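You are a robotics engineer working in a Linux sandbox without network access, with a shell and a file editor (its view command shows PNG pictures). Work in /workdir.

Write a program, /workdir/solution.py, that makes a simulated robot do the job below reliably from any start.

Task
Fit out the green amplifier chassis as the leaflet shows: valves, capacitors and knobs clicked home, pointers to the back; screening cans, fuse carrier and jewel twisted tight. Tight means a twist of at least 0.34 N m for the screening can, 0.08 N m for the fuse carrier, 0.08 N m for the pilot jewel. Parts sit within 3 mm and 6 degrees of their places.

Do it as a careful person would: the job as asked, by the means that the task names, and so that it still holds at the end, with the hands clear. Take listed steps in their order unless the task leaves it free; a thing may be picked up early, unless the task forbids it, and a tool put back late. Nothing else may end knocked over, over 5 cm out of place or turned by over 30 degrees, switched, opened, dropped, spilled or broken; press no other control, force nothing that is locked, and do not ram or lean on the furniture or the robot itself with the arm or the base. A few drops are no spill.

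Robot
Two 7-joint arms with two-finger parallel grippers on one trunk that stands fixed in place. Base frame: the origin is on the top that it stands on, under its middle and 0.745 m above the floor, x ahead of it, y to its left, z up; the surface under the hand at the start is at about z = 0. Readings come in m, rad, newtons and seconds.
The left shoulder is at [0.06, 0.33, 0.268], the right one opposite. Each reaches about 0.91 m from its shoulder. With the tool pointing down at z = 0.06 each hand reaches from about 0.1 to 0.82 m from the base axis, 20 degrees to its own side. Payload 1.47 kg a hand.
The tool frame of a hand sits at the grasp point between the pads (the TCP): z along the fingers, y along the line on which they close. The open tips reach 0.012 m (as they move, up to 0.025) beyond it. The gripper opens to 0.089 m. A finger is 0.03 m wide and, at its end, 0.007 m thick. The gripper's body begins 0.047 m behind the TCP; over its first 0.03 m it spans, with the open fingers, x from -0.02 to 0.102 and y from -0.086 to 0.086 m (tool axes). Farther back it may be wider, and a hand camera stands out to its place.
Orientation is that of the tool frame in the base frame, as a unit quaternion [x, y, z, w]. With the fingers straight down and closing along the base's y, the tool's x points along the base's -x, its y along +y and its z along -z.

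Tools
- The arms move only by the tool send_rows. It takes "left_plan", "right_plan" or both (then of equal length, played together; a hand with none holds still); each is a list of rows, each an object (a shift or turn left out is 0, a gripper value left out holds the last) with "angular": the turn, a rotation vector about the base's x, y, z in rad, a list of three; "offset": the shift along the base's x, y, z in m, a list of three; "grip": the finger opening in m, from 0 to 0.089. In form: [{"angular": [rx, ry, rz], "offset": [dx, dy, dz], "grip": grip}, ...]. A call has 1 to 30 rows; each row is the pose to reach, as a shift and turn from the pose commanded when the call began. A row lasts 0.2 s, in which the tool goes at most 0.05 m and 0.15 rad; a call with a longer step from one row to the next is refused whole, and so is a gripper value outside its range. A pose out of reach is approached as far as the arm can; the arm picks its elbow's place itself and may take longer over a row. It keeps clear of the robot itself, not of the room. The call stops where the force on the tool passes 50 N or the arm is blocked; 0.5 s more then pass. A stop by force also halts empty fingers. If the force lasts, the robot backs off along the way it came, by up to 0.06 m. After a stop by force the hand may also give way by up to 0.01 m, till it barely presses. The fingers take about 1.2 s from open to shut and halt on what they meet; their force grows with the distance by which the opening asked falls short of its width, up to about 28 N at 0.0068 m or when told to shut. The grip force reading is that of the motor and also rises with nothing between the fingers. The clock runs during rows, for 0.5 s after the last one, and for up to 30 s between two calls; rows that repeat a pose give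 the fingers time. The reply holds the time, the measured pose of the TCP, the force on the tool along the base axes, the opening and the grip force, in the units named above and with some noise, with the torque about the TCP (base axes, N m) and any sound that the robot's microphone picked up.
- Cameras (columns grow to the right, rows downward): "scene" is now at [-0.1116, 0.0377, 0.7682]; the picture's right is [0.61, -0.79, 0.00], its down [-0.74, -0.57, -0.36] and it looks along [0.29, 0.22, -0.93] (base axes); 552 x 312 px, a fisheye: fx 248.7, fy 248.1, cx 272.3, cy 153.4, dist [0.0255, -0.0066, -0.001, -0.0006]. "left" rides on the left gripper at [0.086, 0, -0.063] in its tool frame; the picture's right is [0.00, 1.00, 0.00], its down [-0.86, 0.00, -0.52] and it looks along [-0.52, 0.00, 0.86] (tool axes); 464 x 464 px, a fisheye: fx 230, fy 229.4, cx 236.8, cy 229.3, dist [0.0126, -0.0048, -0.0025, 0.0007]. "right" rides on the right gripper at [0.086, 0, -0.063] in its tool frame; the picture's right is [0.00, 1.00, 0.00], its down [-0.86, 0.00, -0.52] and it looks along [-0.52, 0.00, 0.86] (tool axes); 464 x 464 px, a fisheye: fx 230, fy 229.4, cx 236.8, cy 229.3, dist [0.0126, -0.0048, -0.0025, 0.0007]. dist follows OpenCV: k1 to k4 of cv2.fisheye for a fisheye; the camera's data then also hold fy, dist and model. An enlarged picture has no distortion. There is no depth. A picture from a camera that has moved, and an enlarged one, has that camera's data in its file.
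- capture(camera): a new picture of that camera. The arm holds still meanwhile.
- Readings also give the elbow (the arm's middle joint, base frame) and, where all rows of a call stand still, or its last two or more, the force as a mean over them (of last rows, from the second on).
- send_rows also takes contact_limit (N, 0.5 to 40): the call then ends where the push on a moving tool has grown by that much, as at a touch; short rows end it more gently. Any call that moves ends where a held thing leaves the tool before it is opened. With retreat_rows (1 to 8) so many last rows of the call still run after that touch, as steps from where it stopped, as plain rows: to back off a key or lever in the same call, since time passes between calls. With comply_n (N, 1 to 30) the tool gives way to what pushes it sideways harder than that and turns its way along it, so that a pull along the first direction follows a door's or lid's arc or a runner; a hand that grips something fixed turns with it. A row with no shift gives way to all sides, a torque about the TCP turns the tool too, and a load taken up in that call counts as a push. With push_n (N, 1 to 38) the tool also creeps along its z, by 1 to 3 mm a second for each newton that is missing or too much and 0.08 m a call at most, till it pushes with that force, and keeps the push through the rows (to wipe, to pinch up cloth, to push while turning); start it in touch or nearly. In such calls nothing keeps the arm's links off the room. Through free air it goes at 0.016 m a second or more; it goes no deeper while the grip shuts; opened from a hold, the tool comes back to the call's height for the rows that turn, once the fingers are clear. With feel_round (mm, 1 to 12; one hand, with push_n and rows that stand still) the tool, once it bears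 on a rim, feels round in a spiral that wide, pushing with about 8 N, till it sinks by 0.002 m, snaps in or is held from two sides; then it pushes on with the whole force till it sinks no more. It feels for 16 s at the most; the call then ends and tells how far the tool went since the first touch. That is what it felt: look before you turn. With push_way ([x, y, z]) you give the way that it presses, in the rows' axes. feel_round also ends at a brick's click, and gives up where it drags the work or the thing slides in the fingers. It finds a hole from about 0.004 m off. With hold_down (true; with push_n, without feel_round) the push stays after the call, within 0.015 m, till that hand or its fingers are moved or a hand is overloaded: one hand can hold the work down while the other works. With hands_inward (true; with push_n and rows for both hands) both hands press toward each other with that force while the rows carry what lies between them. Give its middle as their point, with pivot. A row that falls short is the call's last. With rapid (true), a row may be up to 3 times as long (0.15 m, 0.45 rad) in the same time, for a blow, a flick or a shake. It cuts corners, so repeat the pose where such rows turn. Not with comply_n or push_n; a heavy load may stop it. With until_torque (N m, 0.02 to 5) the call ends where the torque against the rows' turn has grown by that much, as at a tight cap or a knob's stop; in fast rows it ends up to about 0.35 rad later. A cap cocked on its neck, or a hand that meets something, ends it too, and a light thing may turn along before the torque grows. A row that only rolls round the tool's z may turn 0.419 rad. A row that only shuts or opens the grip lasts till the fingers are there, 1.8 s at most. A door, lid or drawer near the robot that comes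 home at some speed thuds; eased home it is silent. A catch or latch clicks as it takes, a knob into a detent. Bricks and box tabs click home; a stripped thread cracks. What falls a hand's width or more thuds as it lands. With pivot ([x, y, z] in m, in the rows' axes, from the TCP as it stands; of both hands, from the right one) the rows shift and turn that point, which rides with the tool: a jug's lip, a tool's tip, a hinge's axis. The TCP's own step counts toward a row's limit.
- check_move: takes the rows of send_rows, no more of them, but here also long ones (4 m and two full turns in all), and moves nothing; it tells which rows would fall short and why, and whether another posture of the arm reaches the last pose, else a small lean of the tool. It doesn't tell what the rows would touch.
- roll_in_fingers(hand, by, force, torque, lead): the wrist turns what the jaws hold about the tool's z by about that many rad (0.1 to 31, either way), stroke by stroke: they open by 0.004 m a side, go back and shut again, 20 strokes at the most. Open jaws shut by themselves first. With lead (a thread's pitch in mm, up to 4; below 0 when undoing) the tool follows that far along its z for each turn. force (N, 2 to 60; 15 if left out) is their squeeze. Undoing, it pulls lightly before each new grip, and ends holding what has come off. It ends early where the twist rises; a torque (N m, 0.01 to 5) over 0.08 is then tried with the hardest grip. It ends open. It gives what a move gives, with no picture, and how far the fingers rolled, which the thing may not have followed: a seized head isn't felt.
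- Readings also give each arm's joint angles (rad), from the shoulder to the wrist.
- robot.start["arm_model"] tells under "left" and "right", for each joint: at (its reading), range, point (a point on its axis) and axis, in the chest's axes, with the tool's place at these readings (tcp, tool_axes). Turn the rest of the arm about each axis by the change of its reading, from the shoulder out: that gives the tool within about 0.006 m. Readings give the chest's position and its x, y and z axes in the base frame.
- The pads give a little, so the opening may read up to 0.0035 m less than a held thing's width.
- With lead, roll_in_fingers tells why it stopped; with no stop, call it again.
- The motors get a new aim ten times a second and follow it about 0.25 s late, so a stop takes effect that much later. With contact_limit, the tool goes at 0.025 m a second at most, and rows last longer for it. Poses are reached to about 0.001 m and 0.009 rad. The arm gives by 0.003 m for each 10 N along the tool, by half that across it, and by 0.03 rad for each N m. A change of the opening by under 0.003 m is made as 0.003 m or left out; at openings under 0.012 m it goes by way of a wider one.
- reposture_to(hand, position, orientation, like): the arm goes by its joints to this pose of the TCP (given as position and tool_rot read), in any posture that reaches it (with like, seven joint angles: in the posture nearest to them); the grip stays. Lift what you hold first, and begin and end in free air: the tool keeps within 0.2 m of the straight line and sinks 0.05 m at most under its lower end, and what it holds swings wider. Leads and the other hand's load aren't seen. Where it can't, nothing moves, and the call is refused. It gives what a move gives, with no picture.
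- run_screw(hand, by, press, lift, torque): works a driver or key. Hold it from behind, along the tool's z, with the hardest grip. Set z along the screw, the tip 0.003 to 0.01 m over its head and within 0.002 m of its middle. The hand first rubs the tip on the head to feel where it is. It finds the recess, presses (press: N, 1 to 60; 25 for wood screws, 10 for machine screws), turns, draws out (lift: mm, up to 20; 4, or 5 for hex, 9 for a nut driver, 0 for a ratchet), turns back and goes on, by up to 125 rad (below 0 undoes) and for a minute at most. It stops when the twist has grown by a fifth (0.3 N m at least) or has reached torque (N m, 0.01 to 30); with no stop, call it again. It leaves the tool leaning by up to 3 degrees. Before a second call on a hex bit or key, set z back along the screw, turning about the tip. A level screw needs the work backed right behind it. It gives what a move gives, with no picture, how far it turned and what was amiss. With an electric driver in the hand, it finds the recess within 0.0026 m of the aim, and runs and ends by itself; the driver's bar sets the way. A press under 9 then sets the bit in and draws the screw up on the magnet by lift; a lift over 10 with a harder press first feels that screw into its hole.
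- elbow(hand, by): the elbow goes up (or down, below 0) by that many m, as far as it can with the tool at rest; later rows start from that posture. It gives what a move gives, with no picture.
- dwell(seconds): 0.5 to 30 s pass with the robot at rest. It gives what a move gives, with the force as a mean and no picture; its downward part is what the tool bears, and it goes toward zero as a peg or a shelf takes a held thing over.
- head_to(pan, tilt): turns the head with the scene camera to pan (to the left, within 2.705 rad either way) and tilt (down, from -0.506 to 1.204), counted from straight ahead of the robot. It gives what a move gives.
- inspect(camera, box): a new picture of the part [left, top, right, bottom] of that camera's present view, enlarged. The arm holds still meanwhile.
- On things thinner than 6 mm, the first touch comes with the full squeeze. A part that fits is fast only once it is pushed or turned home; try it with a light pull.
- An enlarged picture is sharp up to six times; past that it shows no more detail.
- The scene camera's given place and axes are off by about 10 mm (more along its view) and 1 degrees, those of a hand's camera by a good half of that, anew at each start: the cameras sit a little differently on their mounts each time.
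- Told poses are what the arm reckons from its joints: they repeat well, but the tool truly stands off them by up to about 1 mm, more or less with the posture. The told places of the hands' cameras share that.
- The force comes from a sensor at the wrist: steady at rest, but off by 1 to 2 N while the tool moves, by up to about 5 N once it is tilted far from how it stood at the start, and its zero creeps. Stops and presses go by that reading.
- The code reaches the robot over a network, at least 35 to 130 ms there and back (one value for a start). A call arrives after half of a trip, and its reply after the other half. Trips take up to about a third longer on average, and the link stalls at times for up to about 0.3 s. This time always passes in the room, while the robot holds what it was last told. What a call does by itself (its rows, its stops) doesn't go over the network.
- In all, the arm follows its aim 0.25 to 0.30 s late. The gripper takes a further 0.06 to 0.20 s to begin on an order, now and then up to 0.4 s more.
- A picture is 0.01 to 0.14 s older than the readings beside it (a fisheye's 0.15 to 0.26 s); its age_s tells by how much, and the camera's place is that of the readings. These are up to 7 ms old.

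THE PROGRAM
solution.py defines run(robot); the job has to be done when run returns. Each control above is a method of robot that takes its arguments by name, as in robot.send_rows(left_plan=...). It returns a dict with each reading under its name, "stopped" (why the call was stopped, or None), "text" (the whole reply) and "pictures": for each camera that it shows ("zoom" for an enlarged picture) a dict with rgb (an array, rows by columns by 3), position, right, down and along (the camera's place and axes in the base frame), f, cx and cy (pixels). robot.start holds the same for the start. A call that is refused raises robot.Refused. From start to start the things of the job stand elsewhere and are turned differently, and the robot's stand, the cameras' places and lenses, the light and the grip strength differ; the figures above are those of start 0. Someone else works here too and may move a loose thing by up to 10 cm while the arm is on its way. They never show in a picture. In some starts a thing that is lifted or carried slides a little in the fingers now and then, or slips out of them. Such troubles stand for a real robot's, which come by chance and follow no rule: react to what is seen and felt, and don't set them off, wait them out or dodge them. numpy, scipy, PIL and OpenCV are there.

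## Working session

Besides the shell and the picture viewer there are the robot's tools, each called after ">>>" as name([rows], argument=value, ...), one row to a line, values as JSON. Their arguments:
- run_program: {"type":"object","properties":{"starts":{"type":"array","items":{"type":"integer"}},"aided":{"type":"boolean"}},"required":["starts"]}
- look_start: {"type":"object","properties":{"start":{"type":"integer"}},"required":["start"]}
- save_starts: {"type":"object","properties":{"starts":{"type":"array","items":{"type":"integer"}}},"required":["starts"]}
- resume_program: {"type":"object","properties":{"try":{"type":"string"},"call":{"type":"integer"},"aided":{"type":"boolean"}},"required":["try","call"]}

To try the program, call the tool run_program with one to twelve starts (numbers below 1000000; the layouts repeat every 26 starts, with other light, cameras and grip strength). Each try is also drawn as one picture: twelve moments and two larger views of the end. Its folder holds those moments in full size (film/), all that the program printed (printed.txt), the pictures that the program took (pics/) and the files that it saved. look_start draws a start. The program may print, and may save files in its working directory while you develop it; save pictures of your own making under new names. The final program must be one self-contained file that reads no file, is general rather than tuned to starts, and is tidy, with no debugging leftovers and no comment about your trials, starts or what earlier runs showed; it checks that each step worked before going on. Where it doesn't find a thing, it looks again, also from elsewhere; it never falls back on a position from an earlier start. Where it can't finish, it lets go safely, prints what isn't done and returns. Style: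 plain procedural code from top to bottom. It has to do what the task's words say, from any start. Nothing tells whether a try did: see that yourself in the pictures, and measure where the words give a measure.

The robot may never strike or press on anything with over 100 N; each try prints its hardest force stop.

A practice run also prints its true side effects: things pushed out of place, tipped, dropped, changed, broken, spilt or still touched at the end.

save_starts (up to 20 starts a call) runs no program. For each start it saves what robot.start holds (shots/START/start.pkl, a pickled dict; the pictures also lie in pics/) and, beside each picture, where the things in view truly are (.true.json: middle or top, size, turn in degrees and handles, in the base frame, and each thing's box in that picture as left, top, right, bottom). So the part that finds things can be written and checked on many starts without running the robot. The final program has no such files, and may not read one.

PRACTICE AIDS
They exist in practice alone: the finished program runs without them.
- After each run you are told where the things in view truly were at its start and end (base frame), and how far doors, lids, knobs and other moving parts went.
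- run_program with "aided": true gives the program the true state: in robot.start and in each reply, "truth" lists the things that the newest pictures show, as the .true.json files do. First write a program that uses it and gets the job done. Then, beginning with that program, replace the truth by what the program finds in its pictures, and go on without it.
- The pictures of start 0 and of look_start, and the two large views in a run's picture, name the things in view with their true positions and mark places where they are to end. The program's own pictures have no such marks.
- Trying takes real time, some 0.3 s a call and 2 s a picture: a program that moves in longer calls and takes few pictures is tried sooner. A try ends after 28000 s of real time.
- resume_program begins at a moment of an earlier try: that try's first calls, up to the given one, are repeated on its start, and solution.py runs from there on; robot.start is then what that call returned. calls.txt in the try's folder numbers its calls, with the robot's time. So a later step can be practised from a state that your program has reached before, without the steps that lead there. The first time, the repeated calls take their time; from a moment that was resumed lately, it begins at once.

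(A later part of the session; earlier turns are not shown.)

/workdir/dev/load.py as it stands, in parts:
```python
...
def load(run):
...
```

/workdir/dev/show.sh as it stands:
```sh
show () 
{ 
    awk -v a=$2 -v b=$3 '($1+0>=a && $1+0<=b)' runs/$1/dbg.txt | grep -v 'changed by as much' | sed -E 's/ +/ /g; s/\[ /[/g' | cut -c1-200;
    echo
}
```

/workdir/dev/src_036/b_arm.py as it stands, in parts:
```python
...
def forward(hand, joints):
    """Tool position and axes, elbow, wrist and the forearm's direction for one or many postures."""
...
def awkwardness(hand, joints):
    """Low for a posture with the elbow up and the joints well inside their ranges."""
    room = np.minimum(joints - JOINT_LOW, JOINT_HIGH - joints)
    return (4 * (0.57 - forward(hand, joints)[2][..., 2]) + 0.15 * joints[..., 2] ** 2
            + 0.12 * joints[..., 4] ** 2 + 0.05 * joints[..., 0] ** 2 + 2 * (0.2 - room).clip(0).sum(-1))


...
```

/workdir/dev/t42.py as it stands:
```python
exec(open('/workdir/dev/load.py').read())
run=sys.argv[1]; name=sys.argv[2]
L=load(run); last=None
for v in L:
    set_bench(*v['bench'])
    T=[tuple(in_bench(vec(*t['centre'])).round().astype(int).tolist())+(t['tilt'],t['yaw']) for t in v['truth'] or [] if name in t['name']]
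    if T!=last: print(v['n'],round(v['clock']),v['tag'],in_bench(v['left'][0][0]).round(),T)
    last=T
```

```bash
cd /workdir/dev/src; cat k_work.py l_twist.py m_main.py z_dev.py
```

```text
# ---------------------------------------------------------------- handling

ENTRY = {                                   # mm above its seat at which a part first meets its fitting
    'knob': 13, 'jewel': 18, 'fuse': 19, 'capacitor': 18, 'small valve': 8, 'can': 63, 'footed valve': 14,
}


def holding(hand):
    """Whether the fingers are still as far apart as the part is wide."""
    return gap_of(hand) > HELD[hand]['width'] - 0.005


def bar(way):
    BARRED.append((way['position'], way['axes']))


def carried(hand):
    return in_base(HELD[hand], *pose_of(hand))


def grip_to(hand, gap):
    """Set the opening of the empty fingers, after taking them to where they have room for that."""
    if abs(gap_of(hand) - gap) > 0.002:
        swept = np.vstack([hand_balls(between) for between in np.linspace(gap_of(hand), gap, 6)])
        withdraw(hand, swept)
        if room_for(*pose_of(hand), swept, obstacles(hand)) < 0.002:
            dbg('  no room for the fingers')
            travel(hand, PARKED[hand])
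        set_grip(hand, gap)


def back_out(hand, back):
    """Draw the tool straight back, with the robot's own guard against a touch."""
    return slide(hand, pose_of(hand)[0] + back, step=0.015)


def lift(hand, back):
    """Raise what the hand holds into free air: straight up if there is room, or else the way the hand came.
    A part that lies against something is also taken a little away from that."""
    (position, axes), balls, solids = pose_of(hand), tool_balls(hand), obstacles(hand)
    for rise in (0.07 * UP, 0.045 * UP, back + 0.02 * UP, back):
        joints = follow(hand, joints_of(hand), position + rise, axes)
        way = position + np.linspace(0.3, 1, 6)[:, None] * rise
        if (joints is not None and arm_room(hand, joints[None], balls, solids)[0] > 0.005
                and room_for(way, axes, hand_balls(gap_of(hand)), solids).min() > 0):
            break
    first, asides = min(0.012, rise[2]) * UP, np.vstack([np.zeros(3), 0.006 * about_z(HEADINGS)[:, :, 0]])
    midway, room = (room_for(position + share * (first + asides), axes, balls, solids) for share in (0.5, 1))
    gain = (room.clip(None, 0.008) - room[0]) * (midway >= midway[0]) * (abs(carried(hand)['axes'][2, 2]) < 0.8)
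    aside = asides[gain.argmax()] * (gain.max() > 0.003)
    dbg('  lift aside', (aside @ BENCH['axes'] / MM).round(), 'room %.1f gain %.1f' % (room[0] / MM, gain.max() / MM)) if aside.any() else dbg
    slide(hand, position + first + aside, step=0.006)
    slide(hand, position + rise + aside, step=0.015)
    return rise + aside


def still_there(hand, part):
    """Whether the part still lies as it was seen, judged from just before it."""
    view = close_view(hand, part)
    if not view or outline(view, part) is None:
        return True
    fit = rate([view], refine([view], part, (0.003, 0.003, 0.0003, 0.01, 0.01, 0.1)))
    shift, telling = middle_of(fit) - middle_of(part), 0 if part['kind'] == 'knob' else 2
    dbg_fit('before', fit, [view], shift=shift)
    return (merit(fit) > -0.9 and np.linalg.norm(shift) < 0.0045
            and fit['axes'][:, telling] @ part['axes'][:, telling] > 0.99)


def pick(hand, part, found):
    """Take the part as planned and lift it. False if the hand comes away empty."""
    position, axes, back = found['position'], found['axes'], found['back']
    grip_to(hand, found['gap'])
    if not go_and_settle(hand, found['joints'], (position + back, axes)):
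        bar(found)
        return False
    part['examined'] = False
    if not still_there(hand, part) and np.linalg.norm(part.get('balked', np.inf) - middle_of(part)) > 0.003:
        part['balked'] = middle_of(part)
        return False
    if slide(hand, position, axes, step=0.02, contact_limit=6):
        set_grip(hand, 0)
        dbg('  gripped %.1f of %.1f' % (gap_of(hand) / MM, found['width'] / MM), NOW[hand + '_ft_force'], 'off', (pose_of(hand)[0] - position) / MM)
        if -0.004 < gap_of(hand) - found['width'] < 0.003:
            HELD[hand] = dict(found['held'], width=found['width'], seen=part)
            forget(part)
            found['rise'] = lift(hand, back)
            return still_held(hand)
        set_grip(hand, min(0.089, max(found['gap'], gap_of(hand) + 0.006)))
    dbg('  pick failed', (pose_of(hand)[0] - position) / MM, NOW[hand + '_ft_force'])
    part['doubt'] += 1
    bar(found)
    back_out(hand, position + back - pose_of(hand)[0])
    return False


def still_held(hand):
    """Whether the part is still in the hand. If it is not, it is noted as being straight below."""
    if not holding(hand):
        call('dwell', seconds=2)
    if gap_of(hand) > 0.004:
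        return True
    kind, middle = HELD[hand]['kind'], middle_of(carried(hand))
    print('The %s slipped out of the fingers.' % kind)
    dbg('  SLIPPED at', in_bench(pose_of(hand)[0]).round())
    DROPPED.add(kind)
    lying = placed(kind, middle, about_y(np.pi / 2))
    lying['at'] += (floor_under(middle) - corners_of(lying)[:, 2].min()) * UP
    leave(hand, (perches(kind, middle, 0.008) + [lying])[0])
    return False


def leave(hand, pose, **state):
    """Note that the held part now has this pose."""
    part = HELD.pop(hand)['seen']
    part.update(at=pose['at'], axes=pose['axes'], **state)
    PARTS.append(part)
    return part


def let_go(hand, back, **state):
    pose = carried(hand)
    set_grip(hand, min(0.089, HELD[hand]['width'] + LET_GO))
    part = leave(hand, pose, **state)
    back_out(hand, back)
    return part


def poses_in_hand(hand, gripped, pressed):
    """The poses that the part may have in the hand, the likeliest first: as it was gripped, slid along the
    pads, or swung between them, which a press can bring about; and just beside the best of these."""
    position, axes = pose_of(hand)
    part, pads = in_base(gripped, position, axes), position + (fingertip(gripped['width']) - 0.012) * axes[:, 2]
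    view, options = close_view(hand, part), [(1, part)]

    def likeliest(starts, slack, pivot, wariness):
        fits = [rate([view], refine([view], start, slack, axes, pivot)) for start in starts]
        return max(fits, key=lambda fit: fit['sharp'] - wariness * np.linalg.norm(middle_of(fit) - middle_of(part)))

    if view:
        shifts = vec((0, 0, 0), (5, 0, 0), (-5, 0, 0), (0, 0, 6), (0, 0, -6)) @ axes.T * MM
        slid = likeliest([shifted(part, shift, np.eye(3), pads) for shift in shifts],
                         (0.003, 0.0005, 0.003, 0.02, 0.02, 0.02), None, 8)
        swung = likeliest([shifted(part, 0, turn(angle * axes[:, 1]), pads) for angle in (0, 0.2, -0.2, 0.45, -0.45)],
                          (0.0008, 0.0005, 0.0008, 0.02, 0.15, 0.02), pads, 4)
        options = [(rate([view], part)['sharp'], part), (slid['sharp'] - 0.06, slid),
                   (swung['sharp'] - (0.04 if pressed else 0.1), swung)]
        dbg_hand(options, view, axes)
    best, fit = max(options, key=lambda option: option[0])
    asides = 0.0022 * about_z(vec(0, 2, 1, 3) * np.pi / 2) @ unit(np.cross(axes[:, 1], UP))
    options += [(best - 0.12, dict(fit, at=fit['at'] + aside)) for aside in asides]
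    return [dict(gripped, **in_tool(fit, position, axes)) for _, fit in sorted(options, key=lambda option: -option[0])]


def put_down(hand, put):
    """Carry the held part to where the plan puts it, lower it till it touches and let it go."""
    position, axes, back = put['position'], put['axes'], put['back']
    arrived = travel(hand, put['joints'], (position + back, axes))
    if not still_held(hand):
        return
    if not arrived or not slide(hand, position + 0.012 * UP, axes, step=0.015):
        bar(put)
        return
    for _ in range(3):
        slide(hand, position - 0.003 * UP, axes, step=0.003, contact_limit=4)
        if pose_of(hand)[0][2] < position[2] + 0.002:
            break
    dbg('  put down', (pose_of(hand)[0] - position) / MM, NOW[hand + '_ft_force'])
    if still_held(hand):
        let_go(hand, back)


def put_back(hand, found):
    """Put the held part where this plan took it from."""
    if hand in HELD and 'rise' in found:
        joints = follow(hand, found['joints'], found['position'] + found['rise'], found['axes'])
        put_down(hand, dict(found, joints=found['joints'] if joints is None else joints, back=found['rise']))


def get_rid(hand, found):
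    """Empty the hand safely. A valve from the rack goes back there and any other part to a free spot;
    failing that it goes where it came from, or else straight below."""
    if hand in HELD and HELD[hand]['seen'].get('racked'):
        put_back(hand, found)
    for _ in range(3):
        if hand in HELD:
            held, spots = HELD[hand], free_spots(hand, carried(hand))
            put = way_to_put(hand, held, held['width'], rests(held, held['width'], spots), obstacles(hand))
            if put:
                put_down(hand, put)
    put_back(hand, found)
    if hand in HELD:
        slide(hand, pose_of(hand)[0] * (1, 1, 0), step=0.01, contact_limit=6)
        let_go(hand, 0.06 * UP)


def shove(hand, part):
    """Push a part out of a tight spot with the shut fingers. False if there is no way to do that."""
    way = plan_push(hand, part)
    if not way:
        return False
    position, axes, back, push = way['position'], way['axes'], way['back'], way['push']
    dbg('  push plan', part['kind'], in_bench(middle_of(part)).round(), (push @ BENCH['axes'] / MM).round(), (BENCH['axes'].T @ axes).T.round(1).tolist())
    grip_to(hand, 0)
    bar(way)
    if go_and_settle(hand, way['joints'], (position + back, axes)):
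        if slide(hand, position, axes, step=0.02, contact_limit=6):
            slide(hand, position + push + 0.004 * unit(push), axes, step=0.01, contact_limit=6)
            dbg('  pushed', ((pose_of(hand)[0] - position) @ BENCH['axes'] / MM).round(), NOW[hand + '_ft_force'])
            part['at'] = part['at'] + (pose_of(hand)[0] - position - 0.004 * unit(push)) * (1, 1, 0)
            back_out(hand, -0.004 * unit(push))
        back_out(hand, back)
    part['examined'] = False
    return True


def press(hand, force, **options):
    """Push straight down with this force for a moment. True if something was heard to snap home."""
    reply = send(hand, [{'offset': [0, 0, 0]}] * 8, push_n=force, push_way=[0, 0, -1], **options)
    dbg('  press', force, 'at', in_bench(carried(hand)['at']).round(1) if hand in HELD else '', NOW[hand + '_ft_force'], reply['stopped'] or '', heard(reply))
    return 'snap' in heard(reply)


def push_home(hand, goal):
    """Push the held part from just over its fitting into it, and hard only if it has entered. True once it
    has snapped in, or for a part that is twisted, once it lies deep enough."""
    kind = goal['kind']

    def height():
        return (carried(hand)['at'] - goal['at'])[2] / MM

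    for _ in range(20):
        before = height()
        if press(hand, 6, comply_n=1):
            return True
        if before - height() < 1.5 or not holding(hand):
            break
    if kind in TWISTED or not holding(hand):
        return holding(hand) and height() < PERCHED[kind] + 5
    before = height()
    if press(hand, 14, comply_n=1):
        return True
    entered = height() < 0.5 * ENTRY[kind] or (before - height() > 1.1 and 'valve' in kind)
    return entered and holding(hand) and (press(hand, 26) or press(hand, 26))


def insert(hand, put):
    """Bring the held part over its place and into it, trying the poses that it may have in the hand one
    after another. False, with the part still held or lost, if that fails."""
    goal, gripped, tried = put['goal'], HELD[hand], []
    arrived = go_and_settle(hand, put['joints'], (put['position'] + put['back'], put['axes']))
    if not still_held(hand) or not arrived or not holding(hand):
        return False
    while True:
        poses = poses_in_hand(hand, gripped, bool(tried))
        upright = [pose for pose in poses if np.linalg.norm(turn_between(gripped['axes'], pose['axes'])) < 0.17]
        fresh = [pose for pose in upright if all(np.linalg.norm(pose['at'] - at) > 0.0015 for at in tried)]
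        if not fresh or len(tried) >= 7 or upright[0] is not poses[0]:
            break
        HELD[hand] = fresh[0]
        tried.append(fresh[0]['at'])
        dbg('  attempt', len(tried), ((fresh[0]['at'] - gripped['at']) / MM).round(1)) if len(tried) > 1 else dbg
        position, axes = tool_for(HELD[hand], goal)
        over = position + (ENTRY[goal['kind']] + 4) * MM * UP
        slide(hand, over, axes, step=0.012, contact_limit=8)
        if apart(pose_of(hand), (vec(*over[:2], pose_of(hand)[0][2]), axes)) > 0.004:
            break
        if push_home(hand, goal):
            return True
        if not still_held(hand):
            return False
        slide(hand, vec(*pose_of(hand)[0][:2], over[2] + 0.003), step=0.01)
    HELD[hand] = poses[0]
    slide(hand, put['position'] + put['back'], put['axes'], step=0.015)
    return False


# ---------------------------------------------------------------- twisting

TWIST_GRIP = {'jewel': 5, 'fuse': 21, 'can': 55}        # mm up the part at which the fingertips hold it


def grip_from_above(hand, part, yaws, sweep):
    """Take hold of a part that stands in its place, with room to turn it clockwise."""
    width = 2 * max(radius for radius, _, _ in HULLS[part['kind']]) * MM
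    position = part['at'] + (TWIST_GRIP[part['kind']] * MM + fingertip(width)) * UP
    balls, solids, ways = hand_balls(width + 0.008), obstacles(hand, [part]), []
    for yaw in yaws:
        axes = about_z(BENCH['yaw'] + yaw) @ about_y(np.pi)
        way = way_in(hand, position, axes, balls, solids, [0.05 * UP])
        if way:
            joints = way['joints'] + np.linspace(0, sweep, 7)[:, None] * JOINT_SIGN[hand] * np.eye(7)[6]
            if within_limits(joints).all():
                room = room_for(position, axes @ about_z(vec(0, sweep)), balls, solids).min()
                ways.append(dict(way, cost=way['cost'] - 100 * min(room, 0.005)))
    if not ways:
        return False
    way = min(ways, key=lambda way: way['cost'])
    grip_to(hand, width + 0.008)
    if not travel(hand, way['joints'], (position + way['back'], way['axes'])):
        bar(way)
        return False
    if slide(hand, position, way['axes'], step=0.02, contact_limit=6):
        NOW['idle torque'] = NOW[hand + '_torque'][2]
        set_grip(hand, 0)
        dbg('  gripped for the twist %.1f of %.1f' % (gap_of(hand) / MM, width / MM), NOW[hand + '_ft_force'], joints_of(hand))
        if abs(gap_of(hand) - width) < 0.003:
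            return True
        set_grip(hand, width + 0.008)
    back_out(hand, position + way['back'] - pose_of(hand)[0])
    return False


def screw_in(hand, part):
    """Roll the jewel or the fuse carrier in the fingers until the twist rises."""
    if not any(grip_from_above(hand, part, np.arange(12) * np.pi / 6, 1.0) for _ in range(4)):
        return False
    tight = False
    for _ in range(5):
        reply = call('roll_in_fingers', hand=hand, by=8.0, lead=1.5, torque=0.12, force=15)
        dbg('  roll', in_bench(pose_of(hand)[0]).round(1), reply['text'].split('chest axes')[-1][60:].replace('\n', ' | ')[-200:])
        tight = 'twist' in reply['text']
        if tight:
            break
    back_out(hand, 0.05 * UP)
    return tight


def roll(hand, angle, **options):
    """Turn the tool clockwise, seen from above. True if the twist reached the limit given."""
    rows = [{'angular': [0, 0, -0.125 * k]} for k in range(1, round(angle / 0.125) + 1)]
    return 'torque' in (send(hand, rows, **options)['stopped'] or '')


def twist_can(hand, part):
    """Turn the can clockwise, pressing it down at first, until the wrist feels more than the twist asked.
    The wrist springs back when it stops, so a short turn follows before the fingers open."""
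    strokes = 0
    for _ in range(9):
        if not grip_from_above(hand, part, np.radians([45, 225, 35, 215, 55, 235]), 1.75):
            continue
        load, tight = NOW[hand + '_torque'][2] - NOW['idle torque'], False
        R0 = pose_of(hand)[1]
        if strokes:
            tight = roll(hand, 1.25, until_torque=max(0.05, max(0.36, 0.4 - 0.01 * strokes) - load))
            dbg('  stroke turned %.2f' % turn_between(R0, pose_of(hand)[1])[2], dbg_yaw(hand, part))
            roll(hand, 0.5)
        else:
            roll(hand, 1.75, until_torque=0.45, push_n=5)
        dbg('  twist', strokes, 'load %.2f turned %.2f tq %.2f' % (load, turn_between(R0, pose_of(hand)[1])[2], NOW[hand + '_torque'][2] - NOW['idle torque']), in_bench(pose_of(hand)[0]).round(1), 'TIGHT' if tight else '', dbg_yaw(hand, part))
        set_grip(hand, 0.038)
        back_out(hand, 0.05 * UP)
        if tight:
            return True
        strokes += 1
    return False


# ---------------------------------------------------------------- the job

ORDER = ('knob', 'jewel', 'fuse', 'capacitor', 'small valve', 'can', 'footed valve')


def move_aside(hand, part, found):
    dbg('  rest plan', part['kind'], in_bench(middle_of(part)).round(), 'cost %.1f' % found['cost'], '->', in_bench(middle_of(found['put']['goal'])).round(), found['put']['goal']['axes'][:, 2].round(1))
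    part['moves'] = part.get('moves', 0) + 1
    if pick(hand, part, found):
        put_down(hand, found['put'])
        get_rid(hand, found)


def make_room(hand, parts):
    """Move a loose neighbour away from parts that the hand cannot get at. False if there is none to move."""
    others = [(np.linalg.norm(middle_of(other) - middle_of(part)), other) for part in parts for other in PARTS
              if other is not part and not other.get('fitted') and other['kind'] != 'small valve']
    for gap, other in sorted(others, key=lambda pair: pair[0]):
        found = gap < 0.13 and plan_rest(hand, other)
        if found:
            move_aside(hand, other, found)
            return True
    return False


def part_in(kind, place):
    return next((part for part in fitted_parts() if (part['kind'], part['fitted']) == (kind, place)), None)


def in_the_way(part):
    """Whether a loose part lies on the chassis, or is a tall one behind it that fitted parts would wall in."""
    x, y, _ = in_bench(middle_of(part))
    behind = part['kind'] in ORDER[3:] and y > 85 and abs(x) < 200
    return not part.get('fitted') and (behind or floor_under(middle_of(part)) > 0.05)


def clear_the_way(hand):
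    """Examine the parts that may have moved, and fetch away those that are in the way."""
    for _ in range(10):
        take_stock(hand)
        parts = [part for part in PARTS if in_the_way(part) and part.get('fetched', 0) < 4]
        if not parts:
            break
        part = min(parts, key=lambda part: part.get('fetched', 0))
        part['fetched'], found = part.get('fetched', 0) + 1, plan_rest(hand, part)
        if found:
            move_aside(hand, part, found)
        else:
            shove(hand, part)


def candidates_for(hand, kind, place):
    """The loose parts that belong in this place. If there is none beyond suspicion, the bench is searched
    again; and if that brings nothing better, the suspects are believed."""
    for side in (None, UP, unit(on_bench(0, -500, 1000) - on_bench(0, 0, 0))):
        take_stock(hand, () if side is None else survey(hand, side))
        clear_the_way(hand)
        parts = [part for part in loose(kind) if part['brown'] == (place == BROWN_SOCKET)]
        if part_in(kind, place) or not all(map(suspect, parts)):
            return [part for part in parts if not suspect(part)]
    for part in parts:
        part['doubt'] = -np.inf
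    return parts


def choose(hand, parts, place):
    """The part to take next and the plan for it: into the place if that is easy enough, or else to a
    better spot on the bench."""
    plans = [(part, plan_fit(hand, part, place)) for part in parts if part['sure'] or part.get('moves', 0) > 1]
    plans = [(found['cost'] - 1.5 * part.get('moves', 0), part, dict(found, fits=True)) for part, found in plans if found]
    if min([cost for cost, _, _ in plans], default=np.inf) > 2.2:
        others = [(part, plan_rest(hand, part)) for part in parts]
        plans += [(1.5 + 0.5 * found['cost'] + part.get('moves', 0), part, found) for part, found in others if found]
    return min(plans, key=lambda option: option[0], default=(0, None, None))[1:]


def bring(hand, kind, place):
    """Bring a part of this kind into this place, if that can be done."""
    failures = 0
    for _ in range(20):
        if BENCH.pop('doubted', False):
            follow_chassis(hand)
        parts = candidates_for(hand, kind, place)
        if part_in(kind, place) or failures >= 4:
            return
        part, found = choose(hand, parts, place)
        if not found:
            dbg('  NO PLAN', len(parts), len(BARRED))
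            if not (parts and BARRED or make_room(hand, parts) or any(shove(hand, part) for part in parts)):
                for part in parts:
                    part['doubt'] += 3
                if not any(map(suspect, parts)):
                    return
            BARRED.clear()
        elif not found.get('fits'):
            move_aside(hand, part, found)
        else:
            dbg('  fit plan', in_bench(middle_of(part)).round(), 'cost %.1f' % found['cost'], 'lean %.0f' % np.degrees(np.arccos(min(1, -found['held']['axes'][2, 2]))))
            if pick(hand, part, found):
                if insert(hand, found['put']):
                    seat = found['put']['goal']
                    let_go(hand, found['put']['back'], fitted=place, examined=True)
                    part.update(at=seat['at'] + PERCHED[kind] * MM * UP * (kind in TWISTED), axes=seat['axes'])
                    return
                dbg('  INSERT FAILED')
                failures += 1
                bar(found['put'])
                BENCH['doubted'] = True
                get_rid(hand, found)


def fit(hand, kind, place):
    """Fill this place, and twist the part tight if it is made for that."""
    BARRED.clear()
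    if not part_in(kind, place):
        bring(hand, kind, place)
    BARRED.clear()
    part = part_in(kind, place)
    if part:
        part['done'] = kind not in TWISTED or (twist_can if kind == 'can' else screw_in)(hand, part)


def fit_all(hand):
    """Take the steps in their order, each twice at the most. The steps that are left undone."""
    tries = {(kind, place): 0 for kind in ORDER for place in PLACES[kind]}
    while True:
        undone = [step for step in tries if not (part_in(*step) or {}).get('done')]
        ready = [(kind, place) for kind, place in undone
                 if tries[kind, place] < 2 and not (kind == 'can' and ('small valve', place) in undone)]
        if not ready:
            return undone
        tries[ready[0]] += 1
        dbg_step(*ready[0])
        try:
            fit(hand, *ready[0])
        except NOW['robot'].Refused as refusal:
            print('The robot refused a call:', refusal)
            get_rid(hand, {})


def name_of(kind, place):
    if kind == 'footed valve':
        return 'the brown-footed valve' if place == BROWN_SOCKET else 'a black-footed valve'
    return {'jewel': 'the pilot jewel', 'fuse': 'the fuse carrier', 'can': 'a screening can'}.get(kind, 'a ' + kind)


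def run(robot):
    NOW.update(robot.start, robot=robot)
    note_mounts(robot.start['pictures'])
    hand = 'left'
    if not find_chassis():
        print('Nothing is done: the chassis was not found.')
        return
    take_turn(hand)
    if not (calibrate(hand) or calibrate(hand)):
        print('Nothing is done: the sockets could not be measured.')
        return
    take_stock(hand, survey(hand, UP, (4, 2)))
    if any(missing(kind) > 0 for kind in PLACES):
        dbg_stock()
        take_stock(hand, survey(hand, unit(on_bench(0, -500, 1000) - on_bench(0, 0, 0))))
    dbg_stock()
    undone = fit_all(hand)
    travel(hand, PARKED[hand])
    print('Not done: ' + ', '.join(name_of(*step) for step in undone) if undone else 'All parts are fitted.')
import pickle, time, traceback
np.set_printoptions(precision=2, suppress=True, linewidth=170)
LOG=[]; DEV={'n':0,'out':open('dbg.txt','w'),'ims':[],'cpu':time.process_time()}
KIND={'pointer knob':'knob','pilot jewel':'jewel','fuse carrier':'fuse','tall can capacitor':'capacitor','small glass valve':'small valve','screening can':'can','black-footed valve':'footed valve','brown-footed valve':'footed valve'}
def dbg(*a):
    print('%4d %6.1f'%(DEV['n'],NOW.get('clock',0)),*a,file=DEV['out'],flush=True)
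_call=call
def call(name, **a):
    q0={h:joints_of(h) for h in HANDS}; DEV['n']+=1
    try: r=_call(name,**a)
    except Exception as e:
        DEV['refused']=DEV.get('refused',0)+1; DEV['n']-=1
        if name!='reposture_to': dbg('REFUSED',name,str(e)[:200])
        raise
    if name=='reposture_to':
        h=a['hand']; err=np.abs(joints_of(h)-a['like']).max()
        if err>0.5 or r['stopped']: dbg('  SWING %s dq %.2f err %.2f'%(h,np.abs(q0[h]-a['like']).max(),err),(1000*(pose_of(h)[0]-a['position'])).round(1),r['stopped'] or '')
    elif r.get('stopped'): dbg('  STOP',name,r['stopped'][:160])
    if heard(r) and 'push_n' not in a: dbg('  HEARD',name,heard(r))
    return r
def dbg_keep(view,tag,**k):
    if view is None: return None
    v={a:b for a,b in view.items() if a!='rgb'}; v.update(k); v['tag']=tag; v['png']=cv2.imencode('.png',view['rgb'])[1]; v['truth']=NOW.get('truth'); v['clock']=NOW['clock']; v['n']=DEV['n']
    for h in HANDS: v[h]=(pose_of(h),joints_of(h),gap_of(h))
    v['bench']=(BENCH['origin'],BENCH['yaw']); v['solids']=dict(BENCH['solids']); v['parts']=[dict(p) for p in PARTS]; v['held']=dict(HELD.get('left',{}))
    v['mounts']={h:{a:b for a,b in m.items() if a!='rgb'} for h,m in MOUNTS.items()}; LOG.append(v); return view
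def dbg_pictures(pictures,wides):
    for p,c in pictures: dbg_keep(p,'tile',point=c)
    for w in wides: dbg_keep(w,'wide')
    dbg('survey',len(pictures),'tiles; leaflet','leaflet foot' in BENCH['solids'])
def dbg_err(p,axes=None):
    T=[t for t in NOW.get('truth') or [] if KIND.get(t['name'])==p['kind']]
    m=middle_of(p)+(p['axes'][:,0]*0.0023 if p['kind']=='knob' else 0)
    if not T: return ''
    t=min(T,key=lambda t:np.linalg.norm(m-t['centre'])); e=(m-t['centre'])/MM
    return 'err %s tilt %.0f/%d'%((e if axes is None else e@axes).round(1),np.degrees(np.arccos(np.clip(p['axes'][2,2],-1,1))),t['tilt'])
def dbg_fit(tag,fit,views,shift=None,was=None,axes=None):
    s='  %s %s %s sc %.0f col %.2f sh %.2f %s'%(tag,fit['kind'],in_bench(middle_of(fit)).round(),fit['score'],fit['colour'],fit['sharp'],dbg_err(fit,axes))+(' vote %.1f'%fit['vote'] if tag[0]=='e' and 'vote' in fit else '')
    if shift is not None: s+=' shift %s'%(shift/MM).round(1)
    if was is not None: s+=' | moved %s rot %s was sh %.2f %s'%(((middle_of(fit)-middle_of(was))@axes/MM).round(1),np.degrees(turn_between(was['axes'],fit['axes'])@axes).round(1),was['sharp'],dbg_err(was,axes))
    dbg(s); w=views[-1]; im=w['rgb'].copy()
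    for p,c in ((was,(0,255,255)),(fit,(255,255,0))):
        o=p and outline(w,p)
        if o:
            for u in project(w,o[0]): cv2.circle(im,tuple(np.int32(u*16).tolist()),10,c,-1,cv2.LINE_AA,4)
    cv2.putText(im,'%d %s'%(DEV['n'],tag),(3,18),0,0.6,(255,255,0),1,cv2.LINE_AA); DEV['ims'].append((DEV['n'],tag,cv2.imencode('.jpg',im[:,:,::-1])[1]))
def dbg_stock():
    dbg('STOCK',{k:sum(p['kind']==k for p in PARTS) for k in PLACES},'unsure',[p['kind'] for p in PARTS if not p['sure']],'cpu %.0f'%(time.process_time()-DEV['cpu']))
def dbg_step(kind,place):
    dbg('STEP',kind,place[:2],'ref',DEV.get('refused',0),'cpu %.0f'%(time.process_time()-DEV['cpu']))
    DEV.setdefault('states',{})[DEV['n']]=pickle.dumps((dict(BENCH),PARTS,MOUNTS,kind,place))
_run=run
def run(robot):
    try: _run(robot)
    except Exception:
        dbg(traceback.format_exc()); print(traceback.format_exc()[-400:])
    finally:
        pickle.dump(LOG,open('log.pkl','wb')); pickle.dump(DEV['ims'],open('ims.pkl','wb')); pickle.dump(DEV.get('states'),open('states.pkl','wb'))

def dbg_yaw(hand,part):
    if not NOW.get('truth'): return ''
    call('capture',camera=hand); T=[t for t in NOW.get('truth') or [] if t['name']=='screening can']
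    return min(T,key=lambda t:np.linalg.norm(middle_of(part)-t['centre']))['yaw'] if T else ''

def dbg_hand(options,view,axes):
    k=int(np.argmax([o[0] for o in options])); was=options[0][1]
    d=lambda f:'%s r%.0f'%(((f['at']-was['at'])@axes/MM).round(1),np.degrees(turn_between(was['axes'],f['axes'])@axes[:,1]))
    dbg('  in hand',was['kind'],('WAS','SLID','SWUNG')[k],'was %.2f slid %.2f %s swung %.2f %s'%(options[0][0],options[1][1]['sharp'],d(options[1][1]),options[2][1]['sharp'],d(options[2][1])),dbg_err(options[k][1],axes))
    im=view['rgb'].copy()
    for p,c in ((was,(0,255,255)),(options[k][1],(255,255,0))):
        o=outline(view,p)
        if o:
            for u in project(view,o[0]): cv2.circle(im,tuple(np.int32(u*16).tolist()),10,c,-1,cv2.LINE_AA,4)
    cv2.putText(im,'%d hand'%DEV['n'],(3,18),0,0.6,(255,255,0),1,cv2.LINE_AA); DEV['ims'].append((DEV['n'],'in hand',cv2.imencode('.jpg',im[:,:,::-1])[1]))
```

```bash
cd /workdir; . dev/show.sh; show 036_start29 395 505 | grep -v 'travel failed' | cut -c1-220 | head -70; python3 dev/t42.py 036_start29 capacitor | cut -c1-200 | head -30
```

```text
 395 686.6 STEP capacitor (-36, 52) ref 6 cpu 131
 395 686.6 fit plan [-424. -55. 24.] cost 0.3 lean 60
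 400 692.5 before capacitor [-424. -56. 25.] sc 7529 col 2.36 sh 0.97 err [1. -0.8 0.5] tilt 77/77 shift [-0.6 1.5 0. ]
 402 697.5 gripped 34.7 of 34.6 [-0.7, 0.0, 0.1] off [-0.28 -0.29 -0.03]
 402 697.5 lift aside [4. 4. 0.] room -8.8 gain 4.2
 408 705.5 in hand capacitor WAS was 0.91 slid 0.93 [-0.6 0.4 1.8] r0 swung 0.93 [2.4 0.6 -2.4] r5 err [-0.4 0.5 -0.9] tilt 0/0
 410 709.7 press 6 at [-35.9 51.6 70.1] [-1.2, 0.3, -0.2] 
 411 711.9 press 6 at [-36.2 51.9 65.6] [-2.0, 0.2, 5.4] 
 412 714.0 press 6 at [-36. 52. 65.5] [-0.9, 0.4, 4.7] 
 413 716.2 press 14 at [-36.3 52.2 65.3] [-2.3, 0.0, 13.4] 
 414 718.4 press 26 at [-36.6 51.7 64.6] [-6.8, 0.5, 25.1] heard: snap
 416 721.6 STEP capacitor (19, 52) ref 6 cpu 132
 416 721.6 rest plan capacitor [-247. 266. 17.] cost 2.2 -> [460. 10. 17.] [1. -0. 0.]
 423 730.0 before capacitor [-246. 266. 17.] sc 3645 col 0.65 sh 0.92 err [0.3 -1.6 -0.8] tilt 90/90 shift [0.1 -0.4 0. ]
 425 735.0 gripped 34.4 of 34.6 [-0.2, -0.3, 0.3] off [-0.97 0.28 -0.13]
 434 749.0 put down [0.02 -0.5 2.35] [-1.0, 0.4, 1.0]
 439 753.4 examine 0 capacitor [460. 10. 17.] sc 8914 col 2.61 sh 0.97 err [-0.9 0.2 0.3] tilt 90/90 vote 0.0
 442 757.0 examine 1 capacitor [460. 10. 17.] sc 16591 col 2.48 sh 0.98 err [-1. -0. 0.3] tilt 90/90 vote 3.0
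 442 757.0 fit plan [460. 10. 17.] cost 2.8 lean 30
 444 769.7 SWING left dq 1.89 err 3.12 [0. 0.3 -0.4] 
 455 791.0 before capacitor [461. 10. 17.] sc 8628 col 2.18 sh 0.99 err [-1.1 -0.4 0.4] tilt 90/90 shift [-0.1 -0.3 0.1]
 457 795.8 gripped 34.7 of 34.4 [-0.7, 0.3, 0.7] off [-0.17 -0.53 -0.07]
 459 798.8 INSERT FAILED
 468 828.0 put down [-0.17 -0.23 -0.07] [-0.5, 0.4, 1.1]
 470 830.5 CHASSIS 0 0 False
 474 864.8 examine 2 capacitor [461. 10. 17.] sc 6412 col 1.51 sh 0.96 err [-1. -0.2 0.3] tilt 90/90 vote 1.2
 484 880.6 examine 3 capacitor [460. 10. 17.] sc 14591 col 1.89 sh 0.98 err [-0.1 -0.1 0.3] tilt 90/90 vote 1.2
 484 880.6 fit plan [460. 10. 17.] cost 2.9 lean 52
 485 883.4 fit plan [460. 10. 17.] cost 3.1 lean 30
 487 893.3 SWING left dq 1.63 err 0.61 [0. -0.1 0.2] 
 495 904.4 before capacitor [461. 11. 17.] sc 8638 col 2.20 sh 0.99 err [0. -0.4 0.3] tilt 90/90 shift [0.1 -0.3 0.1]
 497 909.4 gripped 34.7 of 34.6 [-0.7, 0.2, 0.2] off [-0.07 0.71 -0.12]
 499 912.4 INSERT FAILED
 500 928.4 SWING left dq 0.84 err 0.17 [36. -8.7 -37.6] stopped (left hand): the held thing left the tool; the commanded pose is now the measured one
 501 930.9 SLIPPED at [729. -218. 186.]
 502 936.2 SWING left dq 1.54 err 0.65 [0.2 -0.1 0.4] 
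 503 937.9 SWING left dq 1.14 err 1.32 [0.3 0.4 0.1] 

100 62 tile [ 285. -113.  292.] [(-423, -55, 25, 77, 58.0)]
195 229 close [-220.  180.  142.] [(-247, 265, 18, 90, -63.0), (-423, -55, 25, 77, 58.0)]
207 246 close [131. 137. 180.] [(-423, -55, 25, 77, 58.0)]
239 292 close [304.  33. 133.] [(-423, -57, 25, 77, 82.0)]
266 330 close [284. -44. 114.] [(-424, -57, 25, 77, 82.0)]
332 434 close [379.  22. 109.] [(-424, -57, 25, 77, 83.0)]
382 603 close [-120.  -78.  126.] [(-247, 265, 18, 90, -63.0), (-424, -57, 25, 77, 83.0)]
400 692 close [-397.  -51.  113.] [(-424, -57, 24, 77, 83.0)]
408 706 close [-26.  62. 149.] [(-38, 52, 127, 0, -84.0)]
423 730 close [-251.  244.  106.] [(-247, 265, 18, 90, -63.0), (-36, 52, 98, 0, -84.0)]
439 753 close [396.  68. 127.] [(460, 11, 17, 90, 91.0), (-36, 52, 98, 0, -84.0)]
474 865 close [613. -74.  79.] [(460, 10, 17, 90, 91.0), (-36, 52, 98, 0, -84.0)]
544 984 close [ 786. -262.  124.] [(756, -167, 18, 90, -127.0), (-36, 52, 98, 0, -84.0)]
1055 1448 close [  78. -248.   97.] [(-36, 52, 98, 0, -84.0)]
1211 1579 tile [306. -72. 291.] [(756, -167, 18, 90, -127.0), (-36, 52, 98, 0, -84.0)]
1297 1745 close [-291.   -4.  152.] [(-36, 52, 98, 0, -84.0)]
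```

```bash
cd /workdir; cat dev/load.py; cat dev/build.sh; cat > /tmp/t1.py <<'E'
exec(open('/workdir/dev/load.py').read())
for q in ([3.04,1.27,-1.32,2.09,0.22,1.12,1.31],[2.59,0.79,-0.7,1.9,-0.41,1.29,1.92],[-0.12,-1.26,1.83,2.08,0.21,1.13,1.32]):
    p,R,e,w,a=forward('left',np.array(q)); print(p.round(3),R[:,2].round(2),'elbow',e.round(3),'wrist',w.round(3), awkwardness('left',np.array(q)))
E
python3 /tmp/t1.py; for s in 37 59; do python3 dev/odd.py 036_start$s | grep -v '^tw' | grep -v 'stroke turned' | cut -c1-150 | awk '!/travel failed [12]/' | head -70; done
```

```text
import glob,pickle,json,sys,time
exec(''.join(open(f).read() for f in sorted(glob.glob('/workdir/dev/src/[a-y]_*.py'))))
np.set_printoptions(precision=3,suppress=True,linewidth=170)
def std_bench(s): set_bench(vec(0.4555,0.2494,0)+(0.0355*vec(1,1,0) if s%26==2 else 0),np.radians(-135))
def load(run):
    L=pickle.load(open(f'/workdir/runs/{run}'+'/log.pkl','rb'))
    for v in L:
        if 'png' in v: v['rgb']=cv2.imdecode(v['png'],1)
    for v in L:
        for p in v.get('parts',[])+[v.get('part') or {},v.get('held') or {}]:
            if p.get('kind') in('black valve','brown valve'): p['kind']='footed valve'
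    if run.startswith('021'):
        for v in L:
            o,y=v['bench']; v['eye']=v['eye']+(o[2]-0.0011)*v['left'][0][1][:,2]; v['bench']=(o*(1,1,0),y)
    return L
def montage(ims,cols,out='/workdir/dev/v.png',scale=1):
    ims=[cv2.resize(np.ascontiguousarray(i),None,fx=scale,fy=scale,interpolation=cv2.INTER_AREA) if scale!=1 else i for i in ims]
    h=max(i.shape[0] for i in ims); w=max(i.shape[1] for i in ims); M=np.zeros((-(-len(ims)//cols)*h,cols*w,3),np.uint8)
    for k,i in enumerate(ims): r,c=divmod(k,cols); M[r*h:r*h+i.shape[0],c*w:c*w+i.shape[1]]=i if i.ndim==3 else i[...,None]
    cv2.imwrite(out,M[:,:,::-1])
def draw_solid(im,v,solid,col=(255,255,0)):
    m,ax,h=solid
    if len(h)==3:
        import itertools
        for a in range(3):
            for s in itertools.product((1,-1),repeat=2):
                P=np.zeros((12,3)); P[:,a]=np.linspace(-1,1,12); P[:,[i for i in range(3) if i!=a]]=s; P=m+(P*h)@ax.T
                if ((P-v['eye'])@v['axes'][:,2]>0.02).all(): cv2.polylines(im,[(project(v,P)*16).astype(np.int32)],False,col,1,cv2.LINE_AA,4)
    else:
        t=np.linspace(0,6.3,40)
        for s in (1,-1):
            P=m+np.c_[h[0]*np.cos(t),h[0]*np.sin(t),s*h[1]+0*t]@ax.T
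            if ((P-v['eye'])@v['axes'][:,2]>0.02).all(): cv2.polylines(im,[(project(v,P)*16).astype(np.int32)],False,col,1,cv2.LINE_AA,4)
def ray(v,uv):
    x=(uv[0]-v['cx'])/v['f']; y=(uv[1]-v['cy'])/v.get('fy',v['f']) if v.get('model') else (uv[1]-v['cy'])/v['f']
    if v.get('model'):
        td=np.hypot(x,y); t=td
        for _ in range(8): t=td/np.polyval([*v['dist'][::-1],1],t*t)
        return v['axes']@vec(np.sin(t)*x/td,np.sin(t)*y/td,np.cos(t))
    return v['axes']@unit(vec(x,y,1))
def tri(*obs):
    M=np.zeros((3,3)); b=np.zeros(3)
    for v,uv in obs: d=ray(v,uv); Q=np.eye(3)-np.outer(d,d); M+=Q; b+=Q@v['eye']
    P=np.linalg.solve(M,b); return in_bench(P).round(1),round(1000*max(np.linalg.norm(np.cross(P-v['eye'],ray(v,uv))) for v,uv in obs),1)
def onz(v,uv,z):
    d=ray(v,uv); return in_bench(v['eye']+d*(z*MM+BENCH['origin'][2]-v['eye'][2])/d[2]).round(1)
def plane(v,P0,ex,ey,xr,yr,res,tick=20):
    xs=np.arange(xr[0],xr[1],res); ys=np.arange(yr[1],yr[0],-res); X,Y=np.meshgrid(xs,ys)
    P=BENCH['origin']+((vec(*P0)+X[...,None]*vec(*ex)+Y[...,None]*vec(*ey))*MM)@BENCH['axes'].T
    im=sample(v['rgb'],project(v,P)).copy()
    for x in np.arange(np.ceil(xr[0]/tick)*tick,xr[1],tick):
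        c=int((x-xr[0])/res); cv2.putText(im,'%d'%x,(c+2,12),0,0.36,(255,255,0))
        for y in np.arange(np.ceil(yr[0]/tick)*tick,yr[1],tick):
            r=int((yr[1]-y)/res); cv2.circle(im,(c,r),1,(255,255,0),-1)
            if x<xr[0]+tick: cv2.putText(im,'%d'%y,(2,r-2),0,0.36,(255,255,0))
    return im
KIND={'pointer knob':'knob','pilot jewel':'jewel','fuse carrier':'fuse','tall can capacitor':'capacitor','small glass valve':'small valve','screening can':'can','black-footed valve':'footed valve','brown-footed valve':'footed valve'}
def enter(v):
    """restore NOW and BENCH for a logged picture"""
    set_bench(*v['bench'])
    for h in HANDS:
        (p,R),q,g=v[h]; NOW[h+'_position']=p; NOW[h+'_tool_rot']=Rotation.from_matrix(R).as_quat(); NOW[h+'_joint angles']=q; NOW[h+'_finger_gap']=g
        if 'mounts' in v: MOUNTS[h]=dict(v['mounts'][h],rgb=np.zeros((464,464,3),np.uint8))
    if 'gripper' not in v: v['gripper']=gripper_solids(v.get('hand','left'))
    return v
def overlay(view,parts,cols=((255,255,0),(0,255,255),(255,0,255)),txt=None):
    im=view['rgb'].copy()
    for p,c in zip(parts,list(cols)+[(255,255,0)]*30):
        o=outline(view,p)
        if o is None: continue
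        for u in project(view,o[0]): cv2.circle(im,tuple(np.int32(u*16).tolist()),10,c,-1,cv2.LINE_AA,4)
    if txt:
        for k,t in enumerate(txt.split('\n')): cv2.putText(im,t,(3,16+17*k),0,0.55,(255,255,255),1,cv2.LINE_AA)
    return im
def dbg(*a,**k): pass
dbg_hand=dbg_yaw=dbg_keep=dbg_fit=dbg_pictures=dbg_stock=dbg_step=dbg
def restore(v):
    enter(v); BENCH['solids']=dict(v['solids']); PARTS[:]=[dict(p) for p in v['parts']]; HELD.clear()
    if v.get('held'): HELD['left']=v['held']
    return v
def at_call(run,n):
    L=load(run); return restore([v for v in L if v['n']<=n and v['tag']=='close'][-1])
def rooms(hand,Q,balls,thr=0.035):
    S=obstacles(hand); names=list(BENCH['solids'])+['o1','o2','o3']+[p['kind'] for p in PARTS for _ in part_solids(p)]; out={}
    for n,s in zip(names,S):
        r=arm_room(hand,Q,balls,[s]); r0=arm_room(hand,Q,balls,[rod(vec(5,5,5),vec(5,5,6),0.1)])
        if r.min()<min(thr,r0.min()-1e-6): out[n]=(round(r.min()*1000),int(r.argmin()))
    out['self/table']=(round(r0.min()*1000),int(r0.argmin())); return out
#!/bin/bash
cd /workdir; cat dev/src/[a-y]_*.py dev/src/z_dev.py "$@" > solution.py; python3 -c "import ast;ast.parse(open('solution.py').read())"
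[ 0.113 -0.092  0.106] [ 0.87  0.19 -0.46] elbow [-0.217  0.251  0.342] wrist [-0.111 -0.066  0.232] 2.3197836600352693
[ 0.057 -0.106  0.067] [ 0.86  0.2  -0.46] elbow [-0.124  0.177  0.446] wrist [-0.143 -0.099  0.23 ] 0.9262650016859002
[ 0.115 -0.092  0.105] [ 0.86  0.21 -0.46] elbow [-0.215  0.246  0.345] wrist [-0.108 -0.069  0.232] 1.4091761228158655
== 036_start37
182 x:knob [254 43 23] x:knob [-229 -17 37] x:knob [-215 203 10] x:knob [-8 197 10]
242  credit 0.01 SUSPECT
252  credit 0.13 SUSPECT
258 x:knob [-175 204 10] x:knob [180 219 11]
265 STOCK {'knob': 5, 'jewel': 1, 'fuse': 1, 'capacitor': 2, 'small valve': 3, 'can': 3, 'footed valve': 3} unsure [] cpu 126
359  SWING left dq 0.64 err 3.13 [0.5 1 -0.1]
372  survey 76 tiles; leaflet True
465 knob attempt 2 [1.7 -0.1 1 ]
473 knob attempt 3 [-0.3 -0.1 1.9]
479 knob attempt 4 [0 -0 -0]
487 knob [411 92 10] cost 1.1 -> [340 90 23] [-0 -0 1]
562 fuse lift aside [-0 -6 0] room 2.0 gain 5.8
611 capa lift aside [-4 -4 0] room 3.1 gain 4.9
661 smal STOP send_rows stopped in row 4 (left hand): the force on the tool passed its limit at 50 N (the readings are 
683 smal CHASSIS 4 20 (array([-0.05, 0.04, -0.02]), np.float64(0.1243742842561083))
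843 can attempt 2 [1.8 0.5 -0.4]
848 can attempt 3 [3.3 0.2 1.3]
853 can attempt 4 [5.8 0.1 4.9]
858 can attempt 5 [3.7 2.4 1.3]
863 can attempt 6 [4.6 2.4 3.2]
868 can attempt 7 [4.5 -2.1 3 ]
874 can INSERT FAILED
896 can CHASSIS 4 12 (array([0.11, -0.05, 0.01]), np.float64(0.05552810416552119))
961 foot attempt 2 [-4.7 -0 -3.4]
967 foot attempt 3 [-3.4 -0 -2.3]
973 foot attempt 4 [0 0 -0]
978 foot attempt 5 [-6.4 -0 -5.1]
983 foot attempt 6 [-5.5 2.2 -4.6]
988 foot attempt 7 [-3.3 2.2 -2.2]
995 foot INSERT FAILED
1017 foot CHASSIS 4 12 (array([0.17, 0.14, 0.02]), np.float64(0.023218849560806054))
1053 foot lift aside [-2 -6 0] room 3.7 gain 4.3
== 036_start59
150  travel failed 0 5 [2.24 0.11 0.22 1.92 -0.52 1.85 0.59] [2.46 0.27 -0.26 1.79 -0.39 1.68 0.54]
156  credit 0.27 SUSPECT
240 x:can [1 198 15] x:can [199 272 15] x:can [-203 216 15]
248 STOCK {'knob': 4, 'jewel': 1, 'fuse': 1, 'capacitor': 2, 'small valve': 3, 'can': 3, 'footed valve': 3} unsure ['can'] cpu 124
344  survey 71 tiles; leaflet True
359  credit 0.04 SUSPECT
365 x:can [-279 394 15] x:can [-0 195 15] x:can [199 217 15] x:can [-23 195 15] x:can [-657 395 14] x:can [-522 394 15] x:can [199 265 15] x:can [-347
479  travel failed 0 no way [-0.71 0.61 -0.07 2.17 0.13 -0.53 0.56] [2.03 0.29 0.24 1.97 -0.24 0.87 1.38]
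482  SWING left dq 0.88 err 1.71 [-0 -0.3 0.2]
499  travel failed 0 3 [2.03 0.28 0.36 1.68 -0.26 1.03 1.83] [2.12 0.45 0.17 1.71 -0.22 1.02 1.89]
513 x:can [772 -186 15]
514  SWING left dq 1.68 err 2.80 [-0.4 -0.2 -0.1]
515  SWING left dq 3.31 err 2.68 [0.1 0.1 0.3]
523 x:can [-633 -386 15] x:can [-601 -386 15] x:can [-551 -386 15] x:can [10 218 15]
538 STOCK {'knob': 4, 'jewel': 1, 'fuse': 1, 'capacitor': 2, 'small valve': 3, 'can': 4, 'footed valve': 3} unsure ['can', 'can'] cpu 196
622 knob [359 -36 23] cost -0.1 -> [260 90 25] [0.3 0.1 1 ]
722 capa lift aside [0 6 0] room -3.2 gain 6.0
877 can DROP TEST can
882 can DROPPED err [0.1 -0.5 -3.3] tilt 0/0
883 can SLIPPED at [39 -8 257]
883 can INSERT FAILED
895 can CHASSIS 4 12 (array([0.08, 0.13, 0.01]), np.float64(-0.060828989177504275))
909 can ADOPTED
909 can credit 0.35
927 can travel failed 0 no way [0.36 -0.27 -0.08 2.42 -0.02 1 -1.88] [0.42 0.44 1.79 2.78 2.2 -0.8 1.1 ]
1081 can survey 68 tiles; leaflet True
1091 x:can [-266 396 15] x:can [1 198 15] x:can [200 231 15] x:can [199 270 15] x:can [578 396 15] x:can [186 218 15]
1230 can survey 69 tiles; leaflet True
1236 x:can [130 -3 96] x:can [0 196 15] x:can [-260 393 15] x:can [-283 395 15] x:can [200 216 15] x:can [-636 393 15] x:can [-684 394 14] x:can [-563
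1298 can travel failed 0 5 [2.6 0.61 -0.6 1.82 2.66 -0.38 -2.11] [2.27 0.59 -0.17 1.91 2 -0.47 -1.51]
1301 can travel failed 0 3 [2.6 0.61 -0.6 1.82 2.66 -0.38 -2.11] [0.15 -0.81 1.86 2.32 1.05 0.23 -0.22]
1318 can SWING left dq 0.41 err 0.52 [0.2 -0.1 -0.2]
1322 x:can [771 65 15]
1322 can travel failed 0 no way [0.82 0.27 0.25 2.59 -1.16 -0.72 0.08] [1.99 0.16 0.2 2.15 -0.15 0.74 0.74]
1323 can SWING left dq 1.49 err 2.23 [-0.2 0.2 -0.3]
1324 can SWING left dq 2.38 err 2.49 [-0.2 0.2 -0.6]
1325 can SWING left dq 2.64 err 0.51 [0.3 -0.2 -0.1]
1335 can travel failed 0 1 [0.18 -1.15 1.48 2.05 1.42 1.5 0.38] [0.07 -0.65 1.75 2.07 1.26 1.12 0.74]
1342 can travel failed 0 2 [0.63 -0.19 1.53 2.33 1 0.47 0.76] [1.85 0.08 0.33 2.4 0.63 0.25 1.06]
1345 can SWING left dq 1.30 err 0.73 [-0.5 0.1 0.2]
1353 x:can [771 -185 15] x:can [-491 -386 15] x:can [4 217 15] x:can [-547 -386 15]
1377 can lift aside [-2 6 0] room -6.6 gain 5.9
1394 can credit 0.62
```

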